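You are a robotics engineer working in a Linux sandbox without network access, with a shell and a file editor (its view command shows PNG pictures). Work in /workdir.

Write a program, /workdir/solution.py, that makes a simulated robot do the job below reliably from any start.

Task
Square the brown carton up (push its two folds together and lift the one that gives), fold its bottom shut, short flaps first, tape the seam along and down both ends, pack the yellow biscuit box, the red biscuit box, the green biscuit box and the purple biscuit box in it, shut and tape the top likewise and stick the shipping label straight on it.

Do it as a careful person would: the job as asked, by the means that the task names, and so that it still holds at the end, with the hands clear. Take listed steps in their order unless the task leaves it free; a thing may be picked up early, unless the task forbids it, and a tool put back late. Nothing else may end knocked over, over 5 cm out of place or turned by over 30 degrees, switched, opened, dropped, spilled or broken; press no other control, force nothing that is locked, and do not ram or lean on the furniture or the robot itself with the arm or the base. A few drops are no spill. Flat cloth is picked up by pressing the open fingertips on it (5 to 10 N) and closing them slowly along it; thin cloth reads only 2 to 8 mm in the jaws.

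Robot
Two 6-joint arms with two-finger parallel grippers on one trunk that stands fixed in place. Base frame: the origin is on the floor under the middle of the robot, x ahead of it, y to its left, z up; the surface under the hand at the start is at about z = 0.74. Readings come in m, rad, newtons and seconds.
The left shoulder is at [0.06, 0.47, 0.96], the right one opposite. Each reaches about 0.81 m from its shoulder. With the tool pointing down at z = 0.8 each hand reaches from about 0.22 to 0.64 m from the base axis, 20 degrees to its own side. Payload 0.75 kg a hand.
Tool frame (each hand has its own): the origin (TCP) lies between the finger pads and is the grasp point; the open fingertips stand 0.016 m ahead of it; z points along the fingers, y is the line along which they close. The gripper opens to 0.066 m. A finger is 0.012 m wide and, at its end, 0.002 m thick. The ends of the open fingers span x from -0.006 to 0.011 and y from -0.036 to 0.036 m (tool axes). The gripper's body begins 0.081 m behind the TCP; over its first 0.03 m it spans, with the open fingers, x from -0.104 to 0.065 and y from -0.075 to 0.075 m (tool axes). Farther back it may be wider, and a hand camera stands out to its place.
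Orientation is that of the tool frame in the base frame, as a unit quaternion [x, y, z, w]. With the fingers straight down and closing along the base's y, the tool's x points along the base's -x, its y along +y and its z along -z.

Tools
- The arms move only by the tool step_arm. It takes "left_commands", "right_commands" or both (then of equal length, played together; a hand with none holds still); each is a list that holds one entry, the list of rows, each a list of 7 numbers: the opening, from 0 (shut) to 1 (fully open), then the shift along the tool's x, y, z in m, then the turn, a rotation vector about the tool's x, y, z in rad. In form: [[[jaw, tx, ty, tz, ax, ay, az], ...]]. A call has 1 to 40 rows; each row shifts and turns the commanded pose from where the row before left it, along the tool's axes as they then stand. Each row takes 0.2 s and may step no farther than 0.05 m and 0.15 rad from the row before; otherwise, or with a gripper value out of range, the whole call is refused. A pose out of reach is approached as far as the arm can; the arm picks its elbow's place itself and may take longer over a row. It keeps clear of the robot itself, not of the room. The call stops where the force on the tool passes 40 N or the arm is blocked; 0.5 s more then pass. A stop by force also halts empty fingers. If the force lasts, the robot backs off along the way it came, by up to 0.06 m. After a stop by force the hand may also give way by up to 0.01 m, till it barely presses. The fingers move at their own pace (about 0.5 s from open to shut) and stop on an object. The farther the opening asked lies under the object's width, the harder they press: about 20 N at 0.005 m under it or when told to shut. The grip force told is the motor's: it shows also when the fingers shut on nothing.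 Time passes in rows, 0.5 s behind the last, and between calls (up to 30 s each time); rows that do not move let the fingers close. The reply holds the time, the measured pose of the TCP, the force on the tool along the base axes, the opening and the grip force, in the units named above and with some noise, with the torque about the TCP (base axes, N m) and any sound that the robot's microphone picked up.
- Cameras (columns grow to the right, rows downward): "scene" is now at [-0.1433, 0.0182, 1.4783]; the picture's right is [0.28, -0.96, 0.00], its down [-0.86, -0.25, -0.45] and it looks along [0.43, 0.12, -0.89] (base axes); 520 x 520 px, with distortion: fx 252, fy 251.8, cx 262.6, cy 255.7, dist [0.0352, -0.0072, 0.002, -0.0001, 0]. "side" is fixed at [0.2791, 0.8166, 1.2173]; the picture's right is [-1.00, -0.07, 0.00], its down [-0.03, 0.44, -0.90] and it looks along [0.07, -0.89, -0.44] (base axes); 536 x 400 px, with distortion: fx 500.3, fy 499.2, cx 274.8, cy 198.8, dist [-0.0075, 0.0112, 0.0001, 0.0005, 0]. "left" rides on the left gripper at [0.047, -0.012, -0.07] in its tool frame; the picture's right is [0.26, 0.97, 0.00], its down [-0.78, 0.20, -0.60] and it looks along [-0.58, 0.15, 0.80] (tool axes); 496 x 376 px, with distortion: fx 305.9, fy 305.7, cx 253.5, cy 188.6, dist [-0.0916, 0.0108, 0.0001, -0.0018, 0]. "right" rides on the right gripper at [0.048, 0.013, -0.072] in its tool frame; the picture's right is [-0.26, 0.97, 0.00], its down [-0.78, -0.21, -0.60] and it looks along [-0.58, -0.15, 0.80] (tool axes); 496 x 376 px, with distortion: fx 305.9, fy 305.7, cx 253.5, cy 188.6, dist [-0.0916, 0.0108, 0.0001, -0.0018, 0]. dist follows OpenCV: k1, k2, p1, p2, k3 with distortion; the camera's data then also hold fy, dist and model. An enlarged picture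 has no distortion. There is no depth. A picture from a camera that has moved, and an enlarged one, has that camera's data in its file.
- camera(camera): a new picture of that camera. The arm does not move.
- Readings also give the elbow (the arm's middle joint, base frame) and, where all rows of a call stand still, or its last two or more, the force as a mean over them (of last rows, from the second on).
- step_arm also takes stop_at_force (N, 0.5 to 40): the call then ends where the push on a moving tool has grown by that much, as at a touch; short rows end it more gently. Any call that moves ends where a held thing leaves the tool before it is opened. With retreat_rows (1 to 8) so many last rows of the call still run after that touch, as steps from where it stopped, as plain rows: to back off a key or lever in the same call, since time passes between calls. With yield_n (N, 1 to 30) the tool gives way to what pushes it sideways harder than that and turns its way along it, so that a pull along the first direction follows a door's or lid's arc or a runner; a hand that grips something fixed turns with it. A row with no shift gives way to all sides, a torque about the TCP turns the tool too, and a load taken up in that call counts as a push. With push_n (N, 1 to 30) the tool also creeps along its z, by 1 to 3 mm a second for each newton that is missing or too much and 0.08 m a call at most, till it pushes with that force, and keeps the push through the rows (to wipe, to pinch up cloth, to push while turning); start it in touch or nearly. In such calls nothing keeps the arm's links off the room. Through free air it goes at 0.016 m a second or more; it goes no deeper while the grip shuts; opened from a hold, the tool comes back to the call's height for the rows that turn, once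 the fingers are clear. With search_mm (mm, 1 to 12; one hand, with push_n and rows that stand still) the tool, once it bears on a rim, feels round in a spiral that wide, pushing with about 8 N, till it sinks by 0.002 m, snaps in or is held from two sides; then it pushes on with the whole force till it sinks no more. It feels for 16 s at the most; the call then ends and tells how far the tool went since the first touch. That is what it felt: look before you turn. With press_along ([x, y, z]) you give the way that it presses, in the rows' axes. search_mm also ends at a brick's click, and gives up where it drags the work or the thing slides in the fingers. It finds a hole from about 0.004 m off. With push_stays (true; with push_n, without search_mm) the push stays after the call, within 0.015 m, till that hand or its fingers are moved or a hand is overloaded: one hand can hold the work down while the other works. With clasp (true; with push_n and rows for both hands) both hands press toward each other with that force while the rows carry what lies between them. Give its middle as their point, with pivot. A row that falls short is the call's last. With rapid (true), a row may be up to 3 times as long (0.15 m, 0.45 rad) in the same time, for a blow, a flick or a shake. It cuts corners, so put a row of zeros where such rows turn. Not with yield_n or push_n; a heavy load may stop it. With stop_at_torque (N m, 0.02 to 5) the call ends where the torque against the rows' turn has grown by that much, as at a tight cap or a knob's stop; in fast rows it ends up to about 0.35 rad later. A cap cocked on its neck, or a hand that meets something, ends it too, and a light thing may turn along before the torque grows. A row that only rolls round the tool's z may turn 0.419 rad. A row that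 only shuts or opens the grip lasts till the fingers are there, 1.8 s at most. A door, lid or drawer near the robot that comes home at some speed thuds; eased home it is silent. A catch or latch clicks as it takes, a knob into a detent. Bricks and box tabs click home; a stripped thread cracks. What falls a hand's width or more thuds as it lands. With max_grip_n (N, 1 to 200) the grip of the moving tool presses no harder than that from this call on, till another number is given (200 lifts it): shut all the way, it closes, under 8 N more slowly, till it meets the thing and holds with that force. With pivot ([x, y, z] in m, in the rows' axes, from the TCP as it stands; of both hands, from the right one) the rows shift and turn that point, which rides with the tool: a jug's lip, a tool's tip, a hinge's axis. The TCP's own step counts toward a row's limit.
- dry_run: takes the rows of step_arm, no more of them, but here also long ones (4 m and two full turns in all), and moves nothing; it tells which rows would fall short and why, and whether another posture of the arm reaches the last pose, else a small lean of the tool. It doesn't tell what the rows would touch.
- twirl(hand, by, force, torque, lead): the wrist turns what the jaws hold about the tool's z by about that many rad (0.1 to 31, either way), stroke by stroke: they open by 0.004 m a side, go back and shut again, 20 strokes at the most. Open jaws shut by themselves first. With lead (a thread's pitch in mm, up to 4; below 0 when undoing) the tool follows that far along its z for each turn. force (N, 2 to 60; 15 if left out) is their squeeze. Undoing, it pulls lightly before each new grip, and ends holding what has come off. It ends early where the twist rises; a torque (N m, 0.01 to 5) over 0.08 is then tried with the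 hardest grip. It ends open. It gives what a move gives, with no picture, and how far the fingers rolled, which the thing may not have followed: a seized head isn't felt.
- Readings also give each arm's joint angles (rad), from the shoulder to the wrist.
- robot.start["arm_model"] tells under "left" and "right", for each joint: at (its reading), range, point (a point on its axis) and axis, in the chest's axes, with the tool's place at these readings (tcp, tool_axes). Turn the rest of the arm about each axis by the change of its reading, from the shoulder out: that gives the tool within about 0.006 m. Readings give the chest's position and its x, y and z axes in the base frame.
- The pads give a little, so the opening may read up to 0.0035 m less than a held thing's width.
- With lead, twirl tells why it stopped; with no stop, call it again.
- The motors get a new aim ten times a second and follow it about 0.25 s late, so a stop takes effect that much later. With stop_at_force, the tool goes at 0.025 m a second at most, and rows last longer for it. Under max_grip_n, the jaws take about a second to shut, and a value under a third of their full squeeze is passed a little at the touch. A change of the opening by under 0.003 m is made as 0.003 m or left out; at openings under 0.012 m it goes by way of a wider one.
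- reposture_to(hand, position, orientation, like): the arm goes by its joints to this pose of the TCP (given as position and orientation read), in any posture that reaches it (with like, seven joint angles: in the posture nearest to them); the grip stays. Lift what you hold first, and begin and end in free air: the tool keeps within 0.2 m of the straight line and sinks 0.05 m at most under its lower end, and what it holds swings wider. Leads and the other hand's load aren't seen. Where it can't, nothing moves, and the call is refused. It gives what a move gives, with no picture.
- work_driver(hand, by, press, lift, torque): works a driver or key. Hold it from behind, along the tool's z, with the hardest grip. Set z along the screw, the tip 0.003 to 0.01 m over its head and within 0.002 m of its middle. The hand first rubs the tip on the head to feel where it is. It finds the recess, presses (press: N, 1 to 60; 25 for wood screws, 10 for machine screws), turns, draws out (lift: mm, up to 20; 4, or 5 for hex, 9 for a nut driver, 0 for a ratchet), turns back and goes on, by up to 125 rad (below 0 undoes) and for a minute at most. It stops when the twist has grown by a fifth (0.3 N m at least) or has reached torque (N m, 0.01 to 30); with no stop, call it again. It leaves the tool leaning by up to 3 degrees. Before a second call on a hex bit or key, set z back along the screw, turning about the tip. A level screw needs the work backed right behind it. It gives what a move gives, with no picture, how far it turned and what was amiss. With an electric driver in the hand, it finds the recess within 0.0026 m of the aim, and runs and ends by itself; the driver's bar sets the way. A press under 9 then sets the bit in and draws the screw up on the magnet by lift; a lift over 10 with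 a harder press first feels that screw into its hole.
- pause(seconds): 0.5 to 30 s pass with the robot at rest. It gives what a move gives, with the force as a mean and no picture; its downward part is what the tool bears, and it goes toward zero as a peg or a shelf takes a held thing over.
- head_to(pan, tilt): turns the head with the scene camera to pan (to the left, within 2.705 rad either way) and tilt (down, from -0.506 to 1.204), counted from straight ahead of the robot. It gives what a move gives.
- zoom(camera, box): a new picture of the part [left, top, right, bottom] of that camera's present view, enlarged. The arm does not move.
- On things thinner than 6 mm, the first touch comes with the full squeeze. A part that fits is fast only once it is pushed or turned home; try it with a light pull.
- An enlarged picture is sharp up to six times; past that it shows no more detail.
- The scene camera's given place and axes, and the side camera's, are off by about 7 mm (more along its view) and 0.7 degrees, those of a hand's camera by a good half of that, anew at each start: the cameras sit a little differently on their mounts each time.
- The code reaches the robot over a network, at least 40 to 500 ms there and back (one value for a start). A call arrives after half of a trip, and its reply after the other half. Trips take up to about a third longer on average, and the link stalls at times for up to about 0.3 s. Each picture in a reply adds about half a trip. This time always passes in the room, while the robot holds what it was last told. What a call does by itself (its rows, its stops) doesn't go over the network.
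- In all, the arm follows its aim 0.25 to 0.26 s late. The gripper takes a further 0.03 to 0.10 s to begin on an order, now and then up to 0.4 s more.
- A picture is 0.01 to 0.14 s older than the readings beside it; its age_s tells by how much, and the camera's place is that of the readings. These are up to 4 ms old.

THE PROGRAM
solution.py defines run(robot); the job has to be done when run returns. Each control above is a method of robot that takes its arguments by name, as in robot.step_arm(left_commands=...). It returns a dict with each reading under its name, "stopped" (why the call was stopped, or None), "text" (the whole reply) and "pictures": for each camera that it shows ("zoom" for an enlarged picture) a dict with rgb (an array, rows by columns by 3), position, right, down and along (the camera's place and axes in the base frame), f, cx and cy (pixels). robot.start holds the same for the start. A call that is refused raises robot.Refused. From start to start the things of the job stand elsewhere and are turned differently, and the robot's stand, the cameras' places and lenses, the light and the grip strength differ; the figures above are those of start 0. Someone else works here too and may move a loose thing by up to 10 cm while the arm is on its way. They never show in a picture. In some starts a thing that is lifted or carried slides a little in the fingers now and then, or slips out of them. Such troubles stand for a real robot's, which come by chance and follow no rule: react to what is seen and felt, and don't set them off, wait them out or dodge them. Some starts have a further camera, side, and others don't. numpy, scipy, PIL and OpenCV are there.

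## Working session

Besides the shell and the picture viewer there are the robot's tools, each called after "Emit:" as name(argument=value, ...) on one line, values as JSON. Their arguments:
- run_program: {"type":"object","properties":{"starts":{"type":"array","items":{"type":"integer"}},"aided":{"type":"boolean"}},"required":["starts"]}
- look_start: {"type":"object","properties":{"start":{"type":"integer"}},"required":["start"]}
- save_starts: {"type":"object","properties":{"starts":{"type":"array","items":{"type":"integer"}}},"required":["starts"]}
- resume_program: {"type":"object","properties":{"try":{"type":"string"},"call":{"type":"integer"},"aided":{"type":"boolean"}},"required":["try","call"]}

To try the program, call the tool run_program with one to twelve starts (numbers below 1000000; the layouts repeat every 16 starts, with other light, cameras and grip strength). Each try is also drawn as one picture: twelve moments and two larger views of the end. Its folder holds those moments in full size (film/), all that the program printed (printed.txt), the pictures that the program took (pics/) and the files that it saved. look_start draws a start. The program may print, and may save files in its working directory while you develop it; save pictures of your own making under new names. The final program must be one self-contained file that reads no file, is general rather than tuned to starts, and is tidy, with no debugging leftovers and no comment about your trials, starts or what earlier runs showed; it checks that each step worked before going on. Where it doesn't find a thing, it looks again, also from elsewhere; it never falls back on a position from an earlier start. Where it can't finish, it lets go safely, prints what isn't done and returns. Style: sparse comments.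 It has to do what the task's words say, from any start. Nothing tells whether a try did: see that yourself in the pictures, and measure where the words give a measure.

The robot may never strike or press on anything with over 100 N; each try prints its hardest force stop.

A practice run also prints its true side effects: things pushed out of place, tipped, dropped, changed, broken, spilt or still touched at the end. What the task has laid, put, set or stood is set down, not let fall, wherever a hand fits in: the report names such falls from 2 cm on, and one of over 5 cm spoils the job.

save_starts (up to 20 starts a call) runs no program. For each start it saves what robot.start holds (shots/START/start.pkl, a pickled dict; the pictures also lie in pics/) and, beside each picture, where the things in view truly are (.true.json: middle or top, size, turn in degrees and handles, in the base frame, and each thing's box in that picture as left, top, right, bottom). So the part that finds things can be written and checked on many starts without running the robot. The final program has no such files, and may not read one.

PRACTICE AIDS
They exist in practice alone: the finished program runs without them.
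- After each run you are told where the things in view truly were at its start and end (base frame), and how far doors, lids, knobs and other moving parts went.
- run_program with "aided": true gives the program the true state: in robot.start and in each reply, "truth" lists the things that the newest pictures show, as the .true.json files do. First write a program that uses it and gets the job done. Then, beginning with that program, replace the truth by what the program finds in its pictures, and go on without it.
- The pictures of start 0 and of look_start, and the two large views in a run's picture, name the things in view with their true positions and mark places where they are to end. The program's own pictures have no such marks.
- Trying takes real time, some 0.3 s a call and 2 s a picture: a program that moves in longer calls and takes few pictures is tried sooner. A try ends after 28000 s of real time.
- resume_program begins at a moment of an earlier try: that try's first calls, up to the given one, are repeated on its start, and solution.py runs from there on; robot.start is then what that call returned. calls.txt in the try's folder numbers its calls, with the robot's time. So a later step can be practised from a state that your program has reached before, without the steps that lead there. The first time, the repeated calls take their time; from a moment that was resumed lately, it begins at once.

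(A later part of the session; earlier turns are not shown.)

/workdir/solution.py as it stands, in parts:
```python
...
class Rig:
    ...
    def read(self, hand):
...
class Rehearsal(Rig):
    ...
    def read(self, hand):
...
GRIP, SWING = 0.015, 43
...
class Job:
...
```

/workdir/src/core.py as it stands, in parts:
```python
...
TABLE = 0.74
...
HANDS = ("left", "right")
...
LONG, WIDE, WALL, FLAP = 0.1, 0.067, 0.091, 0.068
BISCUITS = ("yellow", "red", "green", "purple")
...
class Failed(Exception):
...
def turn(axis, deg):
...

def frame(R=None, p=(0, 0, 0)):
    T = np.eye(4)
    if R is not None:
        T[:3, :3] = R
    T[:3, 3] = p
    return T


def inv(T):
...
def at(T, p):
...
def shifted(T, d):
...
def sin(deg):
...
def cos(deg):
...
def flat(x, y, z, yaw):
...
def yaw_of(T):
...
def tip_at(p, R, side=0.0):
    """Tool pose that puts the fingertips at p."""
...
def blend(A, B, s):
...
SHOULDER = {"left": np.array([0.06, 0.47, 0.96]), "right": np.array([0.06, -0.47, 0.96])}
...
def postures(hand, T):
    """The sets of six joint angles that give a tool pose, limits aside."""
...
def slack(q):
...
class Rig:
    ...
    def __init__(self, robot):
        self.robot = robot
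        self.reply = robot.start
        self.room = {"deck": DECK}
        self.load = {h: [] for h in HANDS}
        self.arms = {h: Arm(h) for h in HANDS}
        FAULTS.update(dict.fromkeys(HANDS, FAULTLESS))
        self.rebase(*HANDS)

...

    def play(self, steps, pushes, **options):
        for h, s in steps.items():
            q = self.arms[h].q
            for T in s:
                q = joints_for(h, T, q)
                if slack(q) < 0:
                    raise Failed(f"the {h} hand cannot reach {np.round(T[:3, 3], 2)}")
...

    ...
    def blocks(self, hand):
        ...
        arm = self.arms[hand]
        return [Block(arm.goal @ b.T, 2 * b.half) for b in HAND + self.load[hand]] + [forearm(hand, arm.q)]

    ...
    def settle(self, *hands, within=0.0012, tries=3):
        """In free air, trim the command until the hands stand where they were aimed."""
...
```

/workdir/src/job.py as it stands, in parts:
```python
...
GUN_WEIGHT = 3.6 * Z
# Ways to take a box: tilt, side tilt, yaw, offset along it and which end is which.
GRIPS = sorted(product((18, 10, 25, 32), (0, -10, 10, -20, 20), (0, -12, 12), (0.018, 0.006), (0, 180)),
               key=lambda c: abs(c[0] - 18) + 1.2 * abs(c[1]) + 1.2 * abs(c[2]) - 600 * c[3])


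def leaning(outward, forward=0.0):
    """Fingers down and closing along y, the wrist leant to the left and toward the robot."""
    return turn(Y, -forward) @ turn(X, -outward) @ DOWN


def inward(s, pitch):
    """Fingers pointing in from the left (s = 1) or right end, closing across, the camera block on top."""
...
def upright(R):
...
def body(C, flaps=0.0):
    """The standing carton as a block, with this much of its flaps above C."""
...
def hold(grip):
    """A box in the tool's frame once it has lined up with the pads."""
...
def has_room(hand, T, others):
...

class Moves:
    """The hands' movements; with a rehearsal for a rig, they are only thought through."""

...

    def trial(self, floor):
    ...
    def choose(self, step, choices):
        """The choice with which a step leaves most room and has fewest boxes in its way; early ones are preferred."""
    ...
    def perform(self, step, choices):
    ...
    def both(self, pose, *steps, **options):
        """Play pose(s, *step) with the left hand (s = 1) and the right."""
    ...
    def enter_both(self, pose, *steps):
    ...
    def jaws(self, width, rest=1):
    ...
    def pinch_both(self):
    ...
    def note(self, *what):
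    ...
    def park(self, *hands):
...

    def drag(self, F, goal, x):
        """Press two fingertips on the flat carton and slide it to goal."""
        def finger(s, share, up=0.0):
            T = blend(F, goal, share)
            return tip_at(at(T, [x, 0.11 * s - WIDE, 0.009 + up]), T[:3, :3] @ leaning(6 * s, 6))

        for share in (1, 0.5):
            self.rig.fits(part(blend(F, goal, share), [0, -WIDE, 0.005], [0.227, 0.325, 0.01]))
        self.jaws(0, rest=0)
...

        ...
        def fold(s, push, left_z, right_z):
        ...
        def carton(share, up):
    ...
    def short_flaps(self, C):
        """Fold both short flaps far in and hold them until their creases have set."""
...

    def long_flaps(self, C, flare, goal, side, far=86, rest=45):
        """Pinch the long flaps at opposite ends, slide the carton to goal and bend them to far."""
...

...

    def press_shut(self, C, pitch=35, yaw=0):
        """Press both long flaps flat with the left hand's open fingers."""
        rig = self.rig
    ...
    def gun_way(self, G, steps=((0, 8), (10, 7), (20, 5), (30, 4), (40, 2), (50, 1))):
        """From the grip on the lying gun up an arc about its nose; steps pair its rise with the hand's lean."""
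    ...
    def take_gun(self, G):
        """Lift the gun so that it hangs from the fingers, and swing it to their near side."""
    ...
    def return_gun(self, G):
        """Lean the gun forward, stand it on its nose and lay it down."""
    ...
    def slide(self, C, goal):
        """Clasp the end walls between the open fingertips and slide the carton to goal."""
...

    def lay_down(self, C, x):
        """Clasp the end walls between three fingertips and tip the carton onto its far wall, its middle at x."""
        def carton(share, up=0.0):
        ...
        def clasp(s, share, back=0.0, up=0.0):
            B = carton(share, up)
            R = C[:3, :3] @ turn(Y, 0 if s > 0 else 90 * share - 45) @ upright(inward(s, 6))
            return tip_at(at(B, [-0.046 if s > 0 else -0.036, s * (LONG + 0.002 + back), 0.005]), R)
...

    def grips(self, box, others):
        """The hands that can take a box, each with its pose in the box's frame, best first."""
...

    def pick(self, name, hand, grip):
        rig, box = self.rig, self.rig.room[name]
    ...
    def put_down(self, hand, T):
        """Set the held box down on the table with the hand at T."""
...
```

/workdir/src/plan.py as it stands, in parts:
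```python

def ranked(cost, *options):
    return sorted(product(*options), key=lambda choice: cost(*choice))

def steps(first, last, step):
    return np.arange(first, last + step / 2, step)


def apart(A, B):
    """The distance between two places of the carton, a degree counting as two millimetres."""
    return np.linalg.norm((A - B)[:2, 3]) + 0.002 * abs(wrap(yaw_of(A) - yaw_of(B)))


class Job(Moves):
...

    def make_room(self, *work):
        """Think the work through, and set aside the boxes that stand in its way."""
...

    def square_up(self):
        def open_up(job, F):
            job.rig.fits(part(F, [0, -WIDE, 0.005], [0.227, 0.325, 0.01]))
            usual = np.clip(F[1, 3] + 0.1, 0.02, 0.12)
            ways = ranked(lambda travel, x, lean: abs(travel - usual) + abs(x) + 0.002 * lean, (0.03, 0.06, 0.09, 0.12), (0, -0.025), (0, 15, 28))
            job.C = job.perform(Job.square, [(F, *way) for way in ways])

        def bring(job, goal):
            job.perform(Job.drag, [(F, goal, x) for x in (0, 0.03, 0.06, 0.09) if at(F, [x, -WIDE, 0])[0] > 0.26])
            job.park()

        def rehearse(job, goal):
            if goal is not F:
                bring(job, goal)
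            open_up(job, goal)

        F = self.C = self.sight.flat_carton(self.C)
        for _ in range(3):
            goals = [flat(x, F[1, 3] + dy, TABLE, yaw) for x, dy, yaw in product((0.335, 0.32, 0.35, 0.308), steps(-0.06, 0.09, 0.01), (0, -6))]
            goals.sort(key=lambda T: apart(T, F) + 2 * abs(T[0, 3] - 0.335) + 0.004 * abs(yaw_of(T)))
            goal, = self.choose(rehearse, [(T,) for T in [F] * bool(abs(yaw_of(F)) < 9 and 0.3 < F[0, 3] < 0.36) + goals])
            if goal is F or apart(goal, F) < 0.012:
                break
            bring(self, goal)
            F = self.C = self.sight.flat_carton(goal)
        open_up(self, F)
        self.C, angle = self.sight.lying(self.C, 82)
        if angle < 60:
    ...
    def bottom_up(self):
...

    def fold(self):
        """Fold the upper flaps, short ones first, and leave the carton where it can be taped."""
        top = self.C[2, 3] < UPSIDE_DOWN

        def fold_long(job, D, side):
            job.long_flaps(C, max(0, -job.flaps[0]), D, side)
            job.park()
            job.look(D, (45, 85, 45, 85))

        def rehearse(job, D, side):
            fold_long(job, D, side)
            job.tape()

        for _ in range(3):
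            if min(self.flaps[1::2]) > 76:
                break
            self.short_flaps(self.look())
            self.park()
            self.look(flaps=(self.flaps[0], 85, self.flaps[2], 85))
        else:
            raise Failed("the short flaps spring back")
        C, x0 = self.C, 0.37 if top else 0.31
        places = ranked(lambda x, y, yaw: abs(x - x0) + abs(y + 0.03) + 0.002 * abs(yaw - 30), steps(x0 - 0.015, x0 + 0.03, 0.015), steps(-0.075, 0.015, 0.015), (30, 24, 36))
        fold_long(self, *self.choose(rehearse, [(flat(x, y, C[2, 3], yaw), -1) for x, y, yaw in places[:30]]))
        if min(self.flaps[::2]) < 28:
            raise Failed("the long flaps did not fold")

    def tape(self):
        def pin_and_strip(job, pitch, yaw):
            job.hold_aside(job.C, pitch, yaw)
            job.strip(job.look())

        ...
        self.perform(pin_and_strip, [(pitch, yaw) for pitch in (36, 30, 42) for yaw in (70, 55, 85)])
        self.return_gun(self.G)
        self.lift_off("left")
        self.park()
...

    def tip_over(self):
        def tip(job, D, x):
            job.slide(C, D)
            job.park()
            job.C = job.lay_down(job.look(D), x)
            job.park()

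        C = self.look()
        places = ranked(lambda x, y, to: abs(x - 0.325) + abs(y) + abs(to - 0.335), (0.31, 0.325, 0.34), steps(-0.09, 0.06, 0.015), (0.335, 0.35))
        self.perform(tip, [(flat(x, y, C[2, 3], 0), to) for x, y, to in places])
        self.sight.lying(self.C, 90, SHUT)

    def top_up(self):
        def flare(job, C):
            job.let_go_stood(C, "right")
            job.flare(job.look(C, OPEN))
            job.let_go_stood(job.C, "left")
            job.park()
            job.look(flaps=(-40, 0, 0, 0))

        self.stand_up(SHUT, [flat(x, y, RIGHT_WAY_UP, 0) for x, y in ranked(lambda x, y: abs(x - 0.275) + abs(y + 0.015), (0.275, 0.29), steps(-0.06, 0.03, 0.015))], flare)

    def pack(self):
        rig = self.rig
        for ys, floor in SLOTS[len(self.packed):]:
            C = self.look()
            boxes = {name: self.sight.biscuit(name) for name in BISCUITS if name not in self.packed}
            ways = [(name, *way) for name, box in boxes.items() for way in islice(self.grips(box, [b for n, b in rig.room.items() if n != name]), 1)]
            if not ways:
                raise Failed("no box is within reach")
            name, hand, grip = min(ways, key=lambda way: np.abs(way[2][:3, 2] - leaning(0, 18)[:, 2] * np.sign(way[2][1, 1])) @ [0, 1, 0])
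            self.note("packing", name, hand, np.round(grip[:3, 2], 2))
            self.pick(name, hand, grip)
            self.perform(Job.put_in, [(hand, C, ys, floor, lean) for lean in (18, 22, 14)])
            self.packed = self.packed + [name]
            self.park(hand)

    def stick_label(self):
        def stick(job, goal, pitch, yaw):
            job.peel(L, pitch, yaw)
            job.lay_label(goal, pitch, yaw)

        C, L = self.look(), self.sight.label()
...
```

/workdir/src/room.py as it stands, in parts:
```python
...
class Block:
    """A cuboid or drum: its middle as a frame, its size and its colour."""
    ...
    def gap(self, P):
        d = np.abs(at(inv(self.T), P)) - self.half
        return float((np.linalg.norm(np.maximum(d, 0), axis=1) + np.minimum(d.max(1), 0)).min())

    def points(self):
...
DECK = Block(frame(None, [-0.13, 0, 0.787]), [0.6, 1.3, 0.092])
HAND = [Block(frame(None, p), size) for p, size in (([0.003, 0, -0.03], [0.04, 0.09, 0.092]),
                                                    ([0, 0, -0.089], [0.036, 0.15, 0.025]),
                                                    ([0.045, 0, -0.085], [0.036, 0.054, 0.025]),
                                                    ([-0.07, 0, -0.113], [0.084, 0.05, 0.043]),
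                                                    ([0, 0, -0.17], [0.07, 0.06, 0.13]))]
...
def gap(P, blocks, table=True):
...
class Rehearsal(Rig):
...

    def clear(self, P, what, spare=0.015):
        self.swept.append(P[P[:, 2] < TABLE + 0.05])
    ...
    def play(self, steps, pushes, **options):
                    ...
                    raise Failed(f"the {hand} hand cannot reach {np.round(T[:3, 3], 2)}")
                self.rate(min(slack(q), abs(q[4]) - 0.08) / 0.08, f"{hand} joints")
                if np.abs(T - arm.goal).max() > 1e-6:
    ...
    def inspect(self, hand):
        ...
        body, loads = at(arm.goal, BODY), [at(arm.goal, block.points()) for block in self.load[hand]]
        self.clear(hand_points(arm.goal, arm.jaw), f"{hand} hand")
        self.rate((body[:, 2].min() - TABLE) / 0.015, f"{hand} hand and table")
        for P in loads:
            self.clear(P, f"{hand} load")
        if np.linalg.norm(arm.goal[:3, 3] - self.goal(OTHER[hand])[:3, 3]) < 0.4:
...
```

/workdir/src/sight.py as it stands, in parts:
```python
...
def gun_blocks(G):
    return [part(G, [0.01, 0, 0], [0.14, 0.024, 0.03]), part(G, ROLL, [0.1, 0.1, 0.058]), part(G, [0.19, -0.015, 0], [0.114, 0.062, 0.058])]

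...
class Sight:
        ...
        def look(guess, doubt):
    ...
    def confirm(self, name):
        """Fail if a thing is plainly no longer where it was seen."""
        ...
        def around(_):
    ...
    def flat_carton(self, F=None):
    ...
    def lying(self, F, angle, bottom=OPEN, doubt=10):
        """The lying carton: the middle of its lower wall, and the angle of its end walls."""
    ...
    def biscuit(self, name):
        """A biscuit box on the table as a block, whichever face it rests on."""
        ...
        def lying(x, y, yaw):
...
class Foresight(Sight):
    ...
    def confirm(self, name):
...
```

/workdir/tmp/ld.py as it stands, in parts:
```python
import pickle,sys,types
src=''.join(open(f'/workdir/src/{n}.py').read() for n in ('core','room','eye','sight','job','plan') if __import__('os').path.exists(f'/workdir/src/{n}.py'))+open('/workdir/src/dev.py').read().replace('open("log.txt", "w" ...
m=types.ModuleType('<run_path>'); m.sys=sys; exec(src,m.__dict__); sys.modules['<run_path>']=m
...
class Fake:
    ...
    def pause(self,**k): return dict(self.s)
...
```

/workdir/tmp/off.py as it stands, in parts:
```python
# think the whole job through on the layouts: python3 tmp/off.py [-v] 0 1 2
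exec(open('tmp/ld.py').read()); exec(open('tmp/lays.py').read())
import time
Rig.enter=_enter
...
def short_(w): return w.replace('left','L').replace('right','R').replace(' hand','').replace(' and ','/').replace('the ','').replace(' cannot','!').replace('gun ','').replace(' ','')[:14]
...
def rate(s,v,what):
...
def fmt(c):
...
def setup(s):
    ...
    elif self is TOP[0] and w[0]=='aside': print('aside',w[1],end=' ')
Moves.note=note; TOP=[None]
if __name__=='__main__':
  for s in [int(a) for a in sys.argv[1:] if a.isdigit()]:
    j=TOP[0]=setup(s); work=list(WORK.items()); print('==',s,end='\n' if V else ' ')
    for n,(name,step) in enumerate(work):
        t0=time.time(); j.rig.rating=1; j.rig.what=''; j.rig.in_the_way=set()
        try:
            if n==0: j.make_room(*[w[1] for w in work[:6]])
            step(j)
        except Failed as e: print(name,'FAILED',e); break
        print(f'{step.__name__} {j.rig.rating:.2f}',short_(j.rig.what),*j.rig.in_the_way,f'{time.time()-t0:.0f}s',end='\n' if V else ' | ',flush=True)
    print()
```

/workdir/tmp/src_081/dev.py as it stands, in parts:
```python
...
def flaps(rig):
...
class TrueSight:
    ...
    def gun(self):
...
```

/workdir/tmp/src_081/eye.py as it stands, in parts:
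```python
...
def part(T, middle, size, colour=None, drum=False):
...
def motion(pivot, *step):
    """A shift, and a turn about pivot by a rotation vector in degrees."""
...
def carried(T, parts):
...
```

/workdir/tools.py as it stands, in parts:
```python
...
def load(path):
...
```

```bash
cd /workdir && python3 - <<'E'
s=open('tmp/off.py').read()
s=s.replace("Moves.note=note; TOP=[None]","""Moves.note=note; TOP=[None]
from collections import Counter as Cnt
WHY=Cnt(); _fi=Failed.__init__
def fi(self,m):
    _fi(self,m); f=sys._getframe(1); names=[]
    while f: names.append(f.f_code.co_name); f=f.f_back
    mv=[n for n in names if n in vars(Moves) and n not in ('both','enter_both','roll','poise','choose','perform','park','jaws')]
    if 'for it' not in m: WHY[(mv or ['-'])[0]+':'+short_(m.replace('no room: ','').split('[')[0].split(' its')[0])]+=1
Failed.__init__=fi""")
s=s.replace("j.rig.in_the_way=set()\n","j.rig.in_the_way=set(); WHY.clear()\n")
s=s.replace("print(name,'FAILED',e); break","print(name,'FAILED',e,WHY.most_common(6)); break")
s=s.replace("        print(f'{step.__name__}","        if V and j.rig.rating<0.7: print('    why',WHY.most_common(5))\n        print(f'{step.__name__}")
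s=s.replace("        t0=time.time(); j.rig","        if n>=int(os.environ.get('TO',99)): break\n        t0=time.time(); j.rig").replace("import time","import time,os")
s=s.replace("if n==0: j.make_room","if n==0 and 'TO' not in os.environ: j.make_room")
open('tmp/off.py','w').write(s)
E
cat > O <<'E'
#!/bin/bash
# ./O [-v] layouts : offline rehearsal on two cores
export OMP_NUM_THREADS=1 OPENBLAS_NUM_THREADS=1; v=""; [ "$1" = "-v" ] && { v=-v; shift; }
rm -f tmp/o_*.txt; echo "$@" | tr ' ' '\n' | timeout 570 xargs -P2 -I{} sh -c "python3 tmp/off.py $v {} > tmp/o_{}.txt 2>&1"
for s in "$@"; do cat tmp/o_$s.txt | sed 's/ 1.00  / 1 /g' | grep -v '^$'; done
E
chmod +x O; TO=1 ./O -v 0 5 6 11 15 1
```

```text
== 0
     rated rehearse -0.60 None
squaring the carton FAILED the hands have no room for it [('drag:carton/roll', 348), ('drag:carton/deck', 36)]
== 5
     rated rehearse 0.97 [(0.330 -0.098 0)]
     rated square 0.95 [(0.330 -0.098 0) 0.03 -0.025 28]
square_up 0.97 R/roll 4s
== 6
     rated rehearse -0.08 [(0.320 0.000 0)]
     rated drag 0.40 [(0.355 0.000 -24) (0.320 0.000 0) 0]
     rated rehearse -0.01 [(0.320 0.000 0)]
     rated square -0.02 [(0.320 0.000 0) 0.09 -0.025 0]
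    why [('crack_open:L!follow', 1056), ('crack_open:L/feeder', 847), ('crack_open:L/label', 480), ('crack_open:L!reach', 370), ('drag:carton/feeder', 364)]
square_up -0.01 L/label 33s
== 11
     rated rehearse 0.53 [(0.335 -0.076 0)]
     rated drag 0.56 [(0.316 -0.116 -13) (0.335 -0.076 0) 0]
     rated rehearse 0.80 [(0.335 -0.076 0)]
     rated square 0.90 [(0.335 -0.076 0) 0.03 -0.025 0]
square_up 0.76 carton/deck purple yellow 43s
== 15
     rated rehearse 0.53 [(0.350 0.097 -6)]
     rated drag 0.81 [(0.287 0.097 26) (0.350 0.097 -6) 0.03]
     rated rehearse 0.79 [(0.335 0.097 -6)]
     rated drag 0.90 [(0.350 0.097 -6) (0.335 0.097 -6) 0]
     rated rehearse 0.80 [(0.335 0.097 -6)]
     rated square 0.90 [(0.335 0.097 -6) 0.12 -0.025 0]
square_up 0.92 carton/deck yellow purple 137s
== 1
     rated rehearse 0.17 [(0.335 -0.034 0)]
     rated drag 0.19 [(0.295 -0.024 -8) (0.335 -0.034 0) 0]
     rated rehearse 0.34 [(0.335 -0.024 -6)]
     rated drag 0.37 [(0.335 -0.034 0) (0.335 -0.024 -6) 0]
     rated rehearse 0.37 [(0.335 -0.024 -6)]
     rated square 0.61 [(0.335 -0.024 -6) 0.12 -0.025 15]
    why [('crack_open:L!follow', 888), ('crack_open:L/label', 877), ('drag:carton/roll', 492), ('drag:carton/feeder', 304), ('crack_open:L!reach', 300)]
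square_up 0.29 carton/roll green 72s
```

```bash
cd /workdir && cat > tmp/ed.py <<'E'
def sub(path, old, new, count=1):
    path='/workdir/src/'+path+'.py' if '/' not in path else path
    s=open(path).read(); assert old in s, (path, old); open(path,'w').write(s.replace(old,new,count))
def between(path, a, b, new):
    path='/workdir/src/'+path+'.py' if '/' not in path else path
    s=open(path).read(); i=s.index(a); j=s.index(b,i+1) if b else len(s); open(path,'w').write(s[:i]+new+s[j:])
E
python3 - <<'E'
exec(open('/workdir/tmp/ed.py').read())
sub('room','''        d = np.abs(at(inv(self.T), P)) - self.half
''','''        P = at(inv(self.T), P)
        d = np.column_stack([np.hypot(P[:, 0], P[:, 1]), np.abs(P[:, 2])]) - self.half[1:] if self.drum else np.abs(P) - self.half
''')
sub('sight','part(G, ROLL, [0.1, 0.1, 0.058])','part(G, ROLL, [0.108, 0.108, 0.058], drum=True)')
sub('core','Block(arm.goal @ b.T, 2 * b.half) for b in HAND + self.load[hand]] + [forearm','*carried(arm.goal, HAND + self.load[hand]), forearm')
between('room','    def clear(self, P, what','    def play(self','''    def clear(self, P, what, spare, deck):
        self.swept.append(P[P[:, 2] < TABLE + 0.05])
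        middle = P.mean(0)[None]
        reach = np.linalg.norm(P - middle, axis=1).max() + 0.025
        for name, block in self.room.items():
            if name != "carton" and (deck or name != "deck") and block.gap(middle) < reach:
                rating = block.gap(P) / (deck if name == "deck" else spare)
                if name not in BISCUITS:
                    self.rate(rating, f"{what} and {name}")
                elif rating < 0.7:
                    self.in_the_way.add(name)

    def fits(self, block):
        flat_lying = block.half[2] < 0.01
        self.clear(block.points(), "carton", 0.008, 0 if flat_lying else 0.014)

''')
sub('room','f"{hand} hand")','f"{hand} hand", 0.012, 0.02)')
sub('room','f"{hand} load")','f"{hand} load", 0.012, 0.02)')
between('plan','    def square_up(self):','        open_up(self, F)\n        self.C','''    def square_up(self):
        def open_up(job, F):
            job.rig.fits(part(F, [0, -WIDE, 0.005], [0.227, 0.325, 0.01]))
            usual = np.clip(F[1, 3] + 0.1, 0.02, 0.12)
            ways = ranked(lambda travel, hand: abs(travel - usual) + abs(hand[0]) + 0.002 * hand[1],
                          (0.03, 0.06, 0.09, 0.12), ((0, 0), (-0.025, 0), (-0.025, 15), (-0.025, 28)))
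            job.C = job.perform(Job.square, [(F, travel, *hand) for travel, hand in ways])

        def bring(job, goal):
            job.perform(Job.drag, [(F, goal, x) for x in (0, 0.03, 0.06, 0.09) if at(F, [x, -WIDE, 0])[0] > 0.26])
            job.park()

        def rehearse(job, goal):
            open_up(job, goal)
            if apart(goal, F) > 0.01:
                bring(job, goal)

        F = self.C = self.sight.flat_carton(self.C)
        goals = [flat(x, F[1, 3] + dy, TABLE, yaw) for x, dy, yaw in product((0.335, 0.32, 0.35, 0.308), steps(-0.06, 0.09, 0.01), (0, -6))]
        goals.sort(key=lambda T: apart(T, F) + 2 * abs(T[0, 3] - 0.335) + 0.004 * abs(yaw_of(T)))
        goal, = self.choose(rehearse, [(T,) for T in [F] * bool(abs(yaw_of(F)) < 9 and 0.3 < F[0, 3] < 0.36) + goals])
        for _ in range(3):
            if apart(goal, F) > 0.01:
                bring(self, goal)
                F = self.C = self.sight.flat_carton(goal)
''')
E
TO=6 ./O -v 0 5 6 11 15 1 | grep -v "rated \(press\|pin\|drag\|square\)"
```

```text
== 0
     rated rehearse -0.60 None
squaring the carton FAILED the hands have no room for it [('crack_open:L/feeder', 122), ('-:carton/roll', 100), ('crack_open:L!reach', 60), ('crack_open:L/label', 50), ('crack_open:L!follow', 48), ('drag:carton/roll', 48)]
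== 5
     rated rehearse 1.00 [(0.330 -0.098 0)]
square_up 1 1s
     rated stand 0.71 [(0.290 0.005 0) 35]
bottom_up 0.76 Rjoints 2s
     rated rehearse -0.60 None
folding the bottom FAILED the hands have no room for it [('press_shut:L!follow', 32), ('return_gun:R!reach', 14), ('long_flaps:L!follow', 9), ('strip:R!reach', 9), ('tack:twoarms', 6)]
== 6
     rated rehearse -0.08 [(0.320 0.000 0)]
    why [('crack_open:L/feeder', 443), ('crack_open:L!follow', 292), ('crack_open:L!reach', 157), ('crack_open:L/label', 143), ('-:carton/feeder', 48)]
square_up -0.02 L/label 9s
     rated stand 0.71 [(0.290 0.005 0) 35]
bottom_up 0.76 Rjoints 2s
     rated rehearse 0.72 [(0.310 -0.030 30) -1]
fold 1 7s
tape 0.72 twoarms 1s
     rated tip -0.60 None
tipping it over FAILED the hands have no room for it [('lay_down:L/feeder', 48), ('slide:carton/feeder', 12), ('lay_down:R/roll', 6)]
== 11
     rated rehearse 0.79 [(0.335 -0.106 -6)]
square_up 1 purple yellow 40s
     rated stand 0.61 [(0.290 0.005 0) 35]
bottom_up 0.76 Rjoints yellow 2s
     rated rehearse -0.60 None
folding the bottom FAILED the hands have no room for it [('press_shut:L!follow', 32), ('return_gun:R!reach', 14), ('long_flaps:L!follow', 9), ('strip:R!reach', 9), ('tack:twoarms', 6)]
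== 15
     rated rehearse 0.86 [(0.308 0.097 0)]
square_up 1 yellow 61s
     rated stand 0.33 [(0.305 -0.025 0) 41]
    why [('stand:L!follow', 30), ('stand:L/deck', 10), ('stand:carton/deck', 3), ('stand:Ljoints', 2), ('stand:R!follow', 2)]
bottom_up 0.33 L/deck 1s
     rated rehearse 0.72 [(0.310 -0.030 30) -1]
fold 1 7s
tape 0.72 twoarms 1s
     rated tip -0.60 None
tipping it over FAILED the hands have no room for it [('lay_down:R/roll', 54), ('slide:carton/roll', 10), ('lay_down:carton/roll', 2)]
== 1
     rated rehearse 0.60 [(0.335 -0.014 -6)]
square_up 0.71 L/label green 13s
     rated stand 0.39 [(0.290 -0.010 0) 35]
    why [('stand:L!follow', 30), ('stand:R/deck', 6), ('stand:Rjoints', 2), ('stand:R!follow', 2)]
bottom_up 0.51 R/deck green 2s
     rated rehearse 0.72 [(0.310 -0.030 30) -1]
fold 1 6s
tape 0.72 twoarms 1s
     rated tip 0.09 [(0.325 0.015 0) 0.335]
    why [('lay_down:L/label', 34), ('slide:carton/feeder', 18), ('lay_down:R/roll', 6), ('lay_down:L/feeder', 6)]
tip_over 0.09 L/label 9s
     rated stand 1.00 [(0.275 -0.015 0) 35]
top_up 1 1s
```

```bash
cd /workdir && cat > tmp/t.py <<'E'
__name__='x'; exec(open('tmp/off.py').read())
def ev(j,f,*c):
    t=j.trial(-0.6); t.rig.rate=lambda v,w,r=t.rig: (v<r.rating) and (setattr(r,'rating',v),setattr(r,'what',w))
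    try: f(t,*c)
    except Failed as e: return -9,short_(str(e).split('[')[0])+''.join(str(e).partition('[')[1:]),t
    return t.rig.rating,short_(t.rig.what),t
def tab(j,f,rows,cols):
    print(' '*12,*['%-16s'%fmt(c) for c in cols])
    for r in rows: print('%-12s'%fmt(r),*['%5.2f %-10s'%(lambda e:(e[0],e[1][:10]))(ev(j,f,r,c)) for c in cols])
def top(j,f,choices,n=4):
    res=sorted(((*ev(j,f,*c),c) for c in choices),key=lambda r:-r[0])
    for r in res[:n]: print('  %.2f'%r[0],r[1],fmt(r[3]),*r[2].rig.in_the_way)
E
cat > tmp/q.py <<'E'
exec(open('tmp/t.py').read())
for s in (5,11,2,7,3):
    j=setup(s); G=j.sight.gun()
    print(s, ev(j,lambda t:t.take_gun(G))[:2], ev(j,lambda t:(t.take_gun(G),t.return_gun(G)))[:2])
    way = j.gun_way(G, ((55, SWING + 32), (50, SWING + 20), (45, 45), (40, 25), (30, 12), (20, 8), (10, 8), (0, 8)))
    high = shifted(way[0], 0.11 * Z)
    for T in [frame(G[:3, :3] @ leaning(0, SWING), high[:3, 3]),high,way[0],way[2],way[-1]]: print('   ',T[:3,3],postures('right',T)[0].round(2))
E
python3 tmp/q.py
```

```text
5 (1.0, '') (-9, 'R!reach[ 0.42 -0.44  1.06]')
    [ 0.416 -0.444  1.058] [ 0.12 -0.44  2.19 -0.13  0.65  0.19]
    [ 0.416 -0.444  1.058] [ 0.16 -0.53  2.59 -2.52  0.26  2.58]
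    [ 0.416 -0.444  0.948] [ 0.16 -0.12  2.77 -2.93  0.83  3.04]
    [ 0.386 -0.444  0.931] [ 0.14 -0.35  2.6  -0.77  0.14  0.86]
    [ 0.305 -0.444  0.78 ] [ 0.12  0.12  2.6  -0.06  0.29  0.17]
11 (1.0, '') (-9, 'R!reach[ 0.39 -0.46  1.06]')
    [ 0.386 -0.456  1.058] [ 0.06 -0.55  2.27 -0.05  0.68  0.07]
    [ 0.386 -0.456  1.058] [ 0.08 -0.68  2.66 -2.76  0.17  2.78]
    [ 0.386 -0.456  0.948] [ 0.08 -0.21  2.88 -3.06  0.83  3.1 ]
    [ 0.356 -0.456  0.931] [ 0.07 -0.47  2.7  -0.28  0.14  0.32]
    [ 0.275 -0.458  0.78 ] [ 0.06  0.05  2.71 -0.03  0.24  0.07]
2 (1.0, '') (1.0, '')
    [ 0.436 -0.41   1.058] [ 0.25 -0.35  2.12 -0.27  0.66  0.4 ]
    [ 0.436 -0.41   1.058] [ 0.32 -0.42  2.51 -2.22  0.39  2.34]
    [ 0.436 -0.41   0.948] [ 0.32 -0.04  2.68 -2.72  0.83  2.94]
    [ 0.406 -0.41   0.931] [ 0.29 -0.25  2.52 -1.09  0.23  1.29]
    [ 0.325 -0.41   0.78 ] [ 0.25  0.17  2.5  -0.1   0.33  0.34]
7 (1.0, '') (1.0, '')
    [ 0.416 -0.39   1.058] [ 0.35 -0.4   2.16 -0.37  0.7   0.55]
    [ 0.416 -0.39   1.058] [ 0.46 -0.47  2.54 -2.    0.49  2.17]
    [ 0.416 -0.39   0.948] [ 0.46 -0.07  2.72 -2.55  0.87  2.86]
    [ 0.386 -0.39   0.931] [ 0.41 -0.29  2.56 -1.15  0.31  1.43]
    [ 0.305 -0.39   0.78 ] [ 0.35  0.14  2.55 -0.15  0.32  0.49]
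3 (1.0, '') (1.0, '')
    [ 0.416 -0.344  1.058] [ 0.52 -0.33  2.1  -0.51  0.76  0.79]
    [ 0.416 -0.344  1.058] [ 0.66 -0.37  2.47 -1.84  0.66  2.1 ]
    [ 0.416 -0.344  0.948] [ 0.66 -0.01  2.63 -2.31  0.92  2.75]
    [ 0.386 -0.344  0.931] [ 0.6  -0.22  2.49 -1.18  0.44  1.6 ]
    [ 0.305 -0.344  0.78 ] [ 0.52  0.18  2.48 -0.2   0.36  0.7 ]
```

```bash
cd /workdir && python3 - <<'E'
exec(open('/workdir/tmp/ed.py').read())
sub('job','def lay_down(self, C, x):','def lay_down(self, C, x, pitch):')
sub('job','upright(inward(s, 6))','upright(inward(s, pitch))')
sub('room','self.rate(min(slack(q), abs(q[4]) - 0.08) / 0.08, f"{hand} joints")','self.rate(min(slack(q) / 0.05, (abs(q[4]) - 0.08) / 0.08), f"{hand} joints")')
sub('job','def drag(self, F, goal, x):','def drag(self, F, goal, x, bulge):')
sub('job','''        def finger(s, share, up=0.0):
            T = blend(F, goal, share)
''','''        def carton(share):
            return shifted(blend(F, goal, share), bulge * sin(180 * share) * Y)

        def finger(s, share, up=0.0):
            T = carton(share)
''')
sub('job','''        for share in (1, 0.5):
            self.rig.fits(part(blend(F, goal, share), [0''','''        for share in (1, 0.7, 0.4):
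            self.rig.fits(part(carton(share), [0''')
sub('plan','[(F, goal, x) for x in (0, 0.03, 0.06, 0.09) if','[(F, goal, x, bulge) for bulge in (0, 0.015, 0.03, -0.015) for x in (0, 0.03, 0.06, 0.09) if')
sub('plan','''                bring(job, goal)

        F = self.C''','''                bring(job, goal)
            job.bottom_up()

        F = self.C''')
between('plan','    def tip_over(self):','    def top_up','''    def tip_over(self):
        def tip(job, D, pitch):
            job.slide(C, D)
            job.park()
            job.C = job.lay_down(job.look(D), 0.335, pitch)
            job.park()

        def rehearse(job, D, pitch):
            tip(job, D, pitch)
            job.top_up()

        C = self.look()
        places = ranked(lambda x, y, yaw, pitch: abs(x - 0.335) + abs(y + 0.01) + 0.004 * abs(yaw) + 0.01 * pitch,
                        (0.335, 0.32), steps(-0.13, 0.11, 0.02), (0, -8, 8), (6, 10))
        tip(self, *self.choose(rehearse, [(flat(x, y, C[2, 3], yaw), pitch) for x, y, yaw, pitch in places]))
        self.sight.lying(self.C, 90, SHUT)

''')
sub('plan','''        self.return_gun(self.G)
''','''        self.put_gun_back()
''')
sub('plan','''    def tip_over(self):''','''    def put_gun_back(self):
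        middle = at(self.G, [0.093, 0, 0])
        self.perform(Job.return_gun, [(motion(middle, -0.015, 0, 0, 0, 0, yaw) @ self.G,) for yaw in (0, -5, -10, 5, -15)])

    def tip_over(self):''')
E
./O -v 14 9 13 12 | grep -v "rated \(press\|pin\|drag\|square\|put_in\|ret\)"
```

```text
== 14
     rated rehearse 1.00 [(0.335 0.130 0)]
square_up 1 38s
     rated stand 0.97 [(0.290 -0.010 0) 35]
bottom_up 1 1s
     rated rehearse 0.72 [(0.310 -0.030 30) -1]
fold 1 6s
tape 0.72 twoarms 1s
     rated rehearse 0.53 [(0.335 -0.010 -8) 10]
    why [('slide:L/deck', 125), ('stand:R/deck', 78), ('lay_down:R/roll', 21), ('lay_down:R/gunle', 3), ('lay_down:R/deck', 2)]
tip_over 0.59 L/deck 12s
     rated stand 0.72 [(0.275 -0.015 0) 35]
top_up 0.73 R/deck 1s
     packing yellow left [ 0.31  0.   -0.95]
     packing red left [ 0.42  0.   -0.91]
     packing green right [ 0.53  0.   -0.85]
     packing purple right [-0.42  0.   -0.91]
pack 1 purple 0s
     rated rehearse -0.60 None
folding the top FAILED the hands have no room for it [('long_flaps:R/roll', 30)]
== 9
     rated rehearse 1.00 [(0.333 -0.030 -2)]
square_up 1 25s
     rated stand 0.97 [(0.290 -0.010 0) 35]
bottom_up 1 1s
     rated rehearse 0.72 [(0.310 -0.030 30) -1]
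fold 1 11s
tape 0.72 twoarms 2s
     rated rehearse 0.59 [(0.335 -0.010 0) 6]
    why [('slide:L/deck', 155)]
tip_over 0.59 L/deck 6s
     rated stand 1.00 [(0.275 -0.015 0) 35]
top_up 1 1s
     packing green right [ 0.31  0.   -0.95]
     packing purple right [ 0.31  0.   -0.95]
     packing yellow left [-0.31  0.   -0.95]
packing the boxes FAILED no box is within reach [('-:noboxiswithinr', 1)]
== 13
     rated rehearse 1.00 [(0.335 -0.029 0)]
square_up 1 17s
     rated stand 0.97 [(0.290 -0.010 0) 35]
bottom_up 1 1s
     rated rehearse 0.72 [(0.310 -0.030 30) -1]
fold 1 6s
tape 0.72 twoarms 1s
     rated rehearse 0.59 [(0.335 -0.010 0) 6]
    why [('slide:L/deck', 155)]
tip_over 0.59 L/deck 5s
     rated stand 1.00 [(0.275 -0.015 0) 35]
top_up 1 1s
     packing green right [ 0.31  0.   -0.95]
     packing purple right [ 0.31  0.   -0.95]
     packing red right [-0.31  0.17 -0.94]
packing the boxes FAILED no box is within reach [('-:noboxiswithinr', 1)]
== 12
     rated rehearse 1.00 [(0.335 0.097 0)]
square_up 1 26s
     rated stand 0.97 [(0.290 -0.010 0) 35]
bottom_up 1 1s
     rated rehearse 0.72 [(0.310 -0.030 30) -1]
fold 1 8s
tape 0.72 twoarms 1s
     rated rehearse 0.55 [(0.335 -0.070 0) 6]
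    why [('slide:L/deck', 135), ('stand:R/deck', 52), ('lay_down:R/roll', 11), ('lay_down:R/gunle', 6)]
tip_over 0.59 L/deck 12s
     rated stand 1.00 [(0.275 -0.015 0) 35]
top_up 1 1s
     packing yellow left [ 0.31  0.   -0.95]
     packing red left [ 0.42  0.   -0.91]
     packing purple right [ 0.31  0.   -0.95]
     packing green right [ 0.53  0.15 -0.84]
pack 1 green 0s
     rated rehearse -0.34 [(0.355 -0.015 24) -1]
    why [('long_flaps:R/roll', 28), ('hold_aside:L/deck', 6)]
fold -0.29 R/roll 5s
    why [('hold_aside:L/deck', 3)]
tape -0.25 twoarms 1s
     rated stick 1.00 [(0.325 -0.028 -66) 30 0]
stick_label 1 0s
```

```bash
cd /workdir && python3 - <<'E'
exec(open('/workdir/tmp/ed.py').read())
between('job','    def long_flaps(self','    def press_shut','''    def long_flaps(self, C, flare, middle, goal, far=86, rest=45):
        """Pinch the long flaps at opposite ends, slide the carton to middle, bend them to far and slide it on to goal."""
        def carton(share):
            return blend(C, middle, share) if share <= 1 else blend(middle, goal, share - 1)

        def pinch(s, angle, share=1.0, back=0.0, up=0.0):
            R = upright(inward(s, 31.5))
            angle = max(angle, -flare if s < 0 else 0)
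            T = shifted(carton(share), up * Z) @ frame(turn(Y, s * angle), [-s * WIDE, 0, 0])
            return T @ tip_at(np.array([-s * 0.0015, s * 0.08, 0.045]) - back * R[:, 2], R)

        start = -flare
        slide = [(0, v, 0, 0.004) for v in np.linspace(0, 1, 5)] + [0]
        bend = list(np.linspace(0, far, 9))
        ease = list(np.linspace(far, rest, 4))
        onward = [(rest, v, 0, 0.003) for v in np.linspace(1, 2, 5)] * (middle is not goal) + [(rest, 2)]
        self.jaws(0.6, rest=0)
        self.enter_both(pinch, (start, 0, 0.06, 0.04), (start, 0, 0.05), (start, 0), (start / 2, 0), *slide, *bend, *ease, *onward, (rest, 2, 0.05))
        self.sight.confirm("carton")
        self.both(pinch, (start, 0, 0.05), rest=1)
        self.rig.settle(*HANDS, within=0.002)
        self.both(pinch, (start, 0), speed=0.08, rest=1)
        self.pinch_both()
        self.both(pinch, (start / 2, 0), (0, 0), spin=0.4)
        for share in (0.5, 1, 1.5, 2):
            self.rig.fits(body(carton(share), 0.05))
        self.both(pinch, *slide, speed=0.08, spin=0.3, rest=1)
        self.note("slid")
        self.both(pinch, *bend, spin=0.4, rest=1)
        self.note("bent")
        self.rig.pause(25)
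        self.both(pinch, *ease, spin=0.4, rest=1)
        self.both(pinch, *onward, speed=0.08, spin=0.3, rest=1)
        self.jaws(0.4)
        self.both(pinch, (rest, 2, 0.05), (rest, 2, 0.06, 0.05), speed=0.1)

''')
between('plan','    def fold(self):','    def tape(self):','''    def fold(self):
        """Fold the upper flaps, short ones first, and leave the carton where it can be taped."""
        def fold_long(job, D):
            middles = [D] + [flat(x, y, C[2, 3], yaw) for x, y, yaw in ranked(
                lambda x, y, yaw: abs(y - D[1, 3]) - 0.002 * yaw, (0.35,), steps(-0.1, 0.1, 0.025), (20, 5))]
            job.perform(Job.long_flaps, [(C, max(0, -job.flaps[0]), middle, D) for middle in middles])
            job.park()
            job.look(D, (45, 85, 45, 85))

        def rehearse(job, D):
            job.C = D
            job.tape()
            fold_long(job, D)

        for _ in range(3):
            if min(self.flaps[1::2]) > 76:
                break
            self.short_flaps(self.look())
            self.park()
            self.look(flaps=(self.flaps[0], 85, self.flaps[2], 85))
        else:
            raise Failed("the short flaps spring back")
        C = self.C
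        usual = 0.37 if C[2, 3] < UPSIDE_DOWN else 0.32
        places = ranked(lambda x, y, yaw: abs(x - usual) + abs(y + 0.03) + 0.002 * abs(yaw - 30),
                        usual + steps(-0.012, 0.024, 0.012), steps(-0.075, 0.015, 0.015), (30, 24, 36))
        fold_long(self, *self.choose(rehearse, [(flat(x, y, C[2, 3], yaw),) for x, y, yaw in places[:30]]))
        if min(self.flaps[::2]) < 28:
            raise Failed("the long flaps did not fold")

''')
between('job','# Ways to take a box','\n\n\ndef leaning','''# Ways to take a box: tilt, side tilt, yaw, offset along it and which end is which.
PACKING = ranked(lambda tilt, side, yaw, offset, end: abs(tilt - 18) + 1.2 * abs(side) + 1.2 * abs(yaw) - 600 * offset,
                 (18, 10, 25), (0, -8, 8, -15, 15), (0, -10, 10), (0.018, 0.011), (0, 180))
FETCHING = ranked(lambda tilt, side, yaw, offset, end: 0.3 * abs(tilt - 15) + 1.2 * abs(side) + 1.2 * abs(yaw) + 300 * abs(offset),
                  (15, 0, 25, 35), (0, -10, 10, -20, 20), (0, -12, 12), (0, -0.02, 0.02), (0, 180))''')
between('plan','def ranked(cost','def apart','')
sub('core','def frame(R=None','''def steps(first, last, step):
    return np.arange(first, last + step / 2, step)


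def ranked(cost, *options):
    return sorted(product(*options), key=lambda choice: cost(*choice))


def frame(R=None''')
between('job','    def grips(self, box, others):','    def pick(self','')
sub('job','''class Moves:''','''def grips(box, others, ways):
    """The hands that can take a box, each with its pose in the box's frame, best first."""
    hands = sorted(HANDS, key=lambda h: np.linalg.norm(box.T[:3, 3] - SHOULDER[h]))
    for tilt, side, yaw, offset, end in ways:
        depth = 0.0135 + 0.0002 * abs(side)
        grip = frame(turn(Z, end)) @ tip_at([offset, 0, box.half[2] - depth], turn(Z, yaw) @ turn(X, side) @ leaning(0, tilt))
        yield from ((hand, grip) for hand in hands if has_room(hand, box.T @ grip, others))


class Moves:''')
between('plan','    def make_room(self','    def square_up','''    def around(self, name):
        return [block for other, block in self.rig.room.items() if other != name]

    def make_room(self, *work):
        """Think the work through, and set aside the boxes that stand in its way."""
        for _ in BISCUITS:
            trial = self.trial(self.rig.floor)
            for step in work:
                step(trial)
            self.needed = self.needed + trial.rig.swept
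            if not trial.rig.in_the_way:
                return
            for name in sorted(trial.rig.in_the_way):
                self.set_aside(name, trial.rig.room["carton"])

    def set_aside(self, name, carton):
        """Move a box to the nearest free place from which it can be packed into carton."""
        box, others, needed = self.sight.biscuit(name), self.around(name), np.vstack(self.needed)
        ways = list(islice(grips(box, others, FETCHING), 6))
        places = ranked(lambda x, y, yaw: np.hypot(x - box.T[0, 3], y - box.T[1, 3]) + 0.001 * abs(yaw),
                        steps(0.24, 0.6, 0.015), steps(-0.3, 0.36, 0.015), (0, -30, 30, -60, 60, 90))
        for x, y, yaw in places:
            there = Block(flat(x, y, box.T[2, 3], yaw), 2 * box.half, name)
            if gap(there.points(), others, False) > 0.018 and there.gap(needed) > 0.02 and any(grips(there, others + [carton], PACKING[:12])):
                for (hand, grip), end in product(ways, (0, 180)):
                    T = there.T @ frame(turn(Z, end)) @ inv(hold(grip))
                    if has_room(hand, T, others):
                        self.note("aside", name, hand, x, y, yaw)
                        self.pick(name, hand, grip)
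                        self.put_down(hand, T)
                        self.rig.room[name] = there
                        self.park(hand)
                        self.sight.biscuit(name)
                        return
        raise Failed(f"there is no free place for the {name} box")

''')
sub('plan','''            job.look(flaps=(-40, 0, 0, 0))
''','''            job.look(flaps=(-40, 0, 0, 0))
            fixed = [block for name, block in job.rig.room.items() if name not in BISCUITS]
            job.rig.in_the_way |= {name for name in BISCUITS if not any(grips(job.rig.room[name], fixed, FETCHING))}
''')
sub('core','''        self.room = {"deck": DECK}
''','''        self.room, self.in_the_way = {"deck": DECK}, set()
''')
between('plan','    def pack(self):','    def stick_label','''    def pack(self):
        def awkwardness(way):
            return np.abs(np.abs(way[2][:3, 2]) - [sin(18), 0, cos(18)]).sum()

        self.needed = [np.zeros((1, 3))]
        while len(self.packed) < len(BISCUITS):
            C, (ys, floor) = self.look(), SLOTS[len(self.packed)]
            boxes = {name: self.sight.biscuit(name) for name in BISCUITS if name not in self.packed}
            ways = [(name, *way) for name, box in boxes.items() for way in islice(grips(box, self.around(name), PACKING), 1)]
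            if not ways:
                self.set_aside(max(boxes, key=lambda name: any(grips(boxes[name], self.around(name), FETCHING))), self.rig.room["carton"])
                continue
            name, hand, grip = min(ways, key=awkwardness)
            self.note("packing", name, hand, np.round(grip[:3, 2], 2))
            self.pick(name, hand, grip)
            self.perform(Job.put_in, [(hand, C, ys, floor, lean) for lean in (18, 22, 14)])
            self.packed = self.packed + [name]
            self.park(hand)

''')
E
./O 0 1 2 3 4 5 6 7
```

```text
== 0 aside purple aside red square_up 0.71 R/roll 540s | bottom_up 0.88 L/deck 2s | fold 1 10s | tape 0.72 twoarms 3s | 
== 1 squaring the carton FAILED there is no free place for the green box [('crack_open:L/label', 396), ('stand:L!follow', 270), ('stand:L/deck', 260), ('crack_open:L!follow', 232), ('crack_open:L!reach', 136), ('stand:R/deck', 74)]
== 2 aside red square_up 1 80s | bottom_up 1 1s | fold 1 5s | tape 0.72 twoarms 1s | tip_over 1 1s | top_up 1 1s | pack 1 0s | fold 1 6s | tape 0.72 twoarms 1s | stick_label 1 0s | 
== 3 square_up 1 48s | bottom_up 1 1s | fold 1 5s | tape 0.72 twoarms 1s | tip_over 1 1s | top_up 1 1s | pack 1 red 0s | fold 0.75 L/feeder 28s | tape 0.72 twoarms 1s | stick_label 1 0s | 
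== 4 square_up 1 35s | bottom_up 1 1s | fold 1 8s | tape 0.72 twoarms 2s | tip_over 1 14s | top_up 1 1s | aside yellow aside red pack 0.74 L/label 4s | fold 1 8s | tape 0.72 twoarms 1s | stick_label 1 0s | 
== 5 square_up 1 18s | bottom_up 1.00 carton/label 1s | fold 1 6s | tape 0.72 twoarms 1s | tip_over 1 3s | top_up 1 1s | pack 1 0s | fold 0.59 L/label 55s | tape 0.72 twoarms 2s | stick_label 1 0s | 
== 6 square_up -0.02 L/label 96s | bottom_up 0.88 R/deck 3s | fold 1 10s | tape 0.72 twoarms 2s | tip_over -0.36 L/feeder 28s | top_up 1 1s | pack 1 0s | cat: tmp/o_7.txt: No such file or directory
```

```bash
cd /workdir && ./O 8 9 10 11 12 13 14 15
```

```text
== 8 aside yellow square_up 0.76 L/feeder 87s | bottom_up 1 1s | fold 1 5s | tape 0.72 twoarms 1s | tip_over 1 1s | top_up 1 1s | pack 0.55 L/feeder 0s | fold 1 7s | tape 0.72 twoarms 1s | stick_label 1 0s | 
== 9 square_up 1 17s | bottom_up 1 1s | fold 1 8s | tape 0.72 twoarms 2s | tip_over 1 1s | top_up 1 1s | aside red pack 1 1s | fold 1 6s | tape 0.72 twoarms 1s | stick_label 1 0s | 
== 10 square_up 1 111s | bottom_up 0.88 R/deck 2s | fold 1 7s | tape 0.72 twoarms 1s | tip_over 1 2s | top_up 1 1s | pack 0.48 L/feeder 1s | fold 1 6s | tape 0.72 twoarms 1s | stick_label 1 0s | 
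== 11 aside purple squaring the carton FAILED there is no free place for the yellow box [('stand:L!follow', 480), ('stand:L/deck', 443), ('crack_open:R/roll', 274), ('crack_open:L/label', 245), ('crack_open:L!follow', 240), ('stand:R/deck', 216)]
== 12 square_up 1 34s | bottom_up 1 1s | fold 1 9s | tape 0.72 twoarms 2s | tip_over 1 20s | top_up 1 1s | aside green pack 0.87 Ljoints green 1s | fold 1 11s | tape 0.72 twoarms 1s | stick_label 1 0s | 
== 13 square_up 1 19s | bottom_up 1 1s | fold 1 5s | tape 0.72 twoarms 1s | tip_over 1 1s | top_up 1 1s | aside yellow pack 0.77 L/label 2s | fold 1 6s | tape 0.72 twoarms 1s | stick_label 1 0s | 
== 14 square_up 1 46s | bottom_up 1 1s | fold 1 8s | tape 0.72 twoarms 2s | tip_over 1 26s | top_up 1 1s | aside green pack 0.87 Ljoints 1s | fold 1 11s | tape 0.72 twoarms 1s | stick_label 1 0s | 
```

```bash
cd /workdir && export OMP_NUM_THREADS=1 OPENBLAS_NUM_THREADS=1; TO=1 python3 -m cProfile -o tmp/prof tmp/off.py 8 >/dev/null; python3 -c "
import pstats; p=pstats.Stats('tmp/prof'); p.sort_stats('cumtime').print_stats(28)" | cut -c1-130 | tail -32
```

```text
   ncalls  tottime  percall  cumtime  percall filename:lineno(function)
    512/1    0.095    0.000   76.696   76.696 {built-in method builtins.exec}
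        1    0.000    0.000   76.696   76.696 tmp/off.py:1(<module>)
        1    0.000    0.000   75.509   75.509 <string>:1753(square_up)
       88    0.003    0.000   75.100    0.853 <string>:1180(perform)
     89/3    0.053    0.001   75.023   25.008 <string>:1160(choose)
       56    0.001    0.000   72.950    1.303 <string>:1765(rehearse)
     4104    0.525    0.000   45.973    0.011 <string>:279(move)
     4104    0.572    0.000   42.559    0.010 <string>:550(play)
       57    0.002    0.000   38.104    0.668 <string>:1754(open_up)
      416    0.043    0.000   37.842    0.091 <string>:1256(square)
    20410    0.672    0.000   36.643    0.002 <string>:562(inspect)
       21    0.001    0.000   30.524    1.454 <string>:1793(bottom_up)
       21    0.001    0.000   30.509    1.453 <string>:1784(stand_up)
      593    0.004    0.000   30.136    0.051 <string>:1786(stand)
      593    0.044    0.000   29.552    0.050 <string>:1290(stand)
     2149    0.118    0.000   27.528    0.013 <string>:1183(both)
     1068    0.139    0.000   25.933    0.024 <string>:1187(enter_both)
     1975    0.095    0.000   24.792    0.013 <string>:323(enter)
   402322    5.277    0.000   21.958    0.000 <string>:412(gap)
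     3950    0.517    0.000   21.532    0.005 <string>:174(margin)
    91725    0.840    0.000   20.461    0.000 <string>:142(joints_for)
    20864    1.333    0.000   19.916    0.001 <string>:534(clear)
      416    0.030    0.000   19.506    0.047 <string>:1232(crack_open)
    93702    7.460    0.000   17.750    0.000 <string>:120(postures)
  1911658    8.136    0.000    8.136    0.000 {method 'reduce' of 'numpy.ufunc' objects}
   584437    8.050    0.000    8.050    0.000 {Rodrigues}
    19086    0.569    0.000    7.644    0.000 <string>:463(gap)
```

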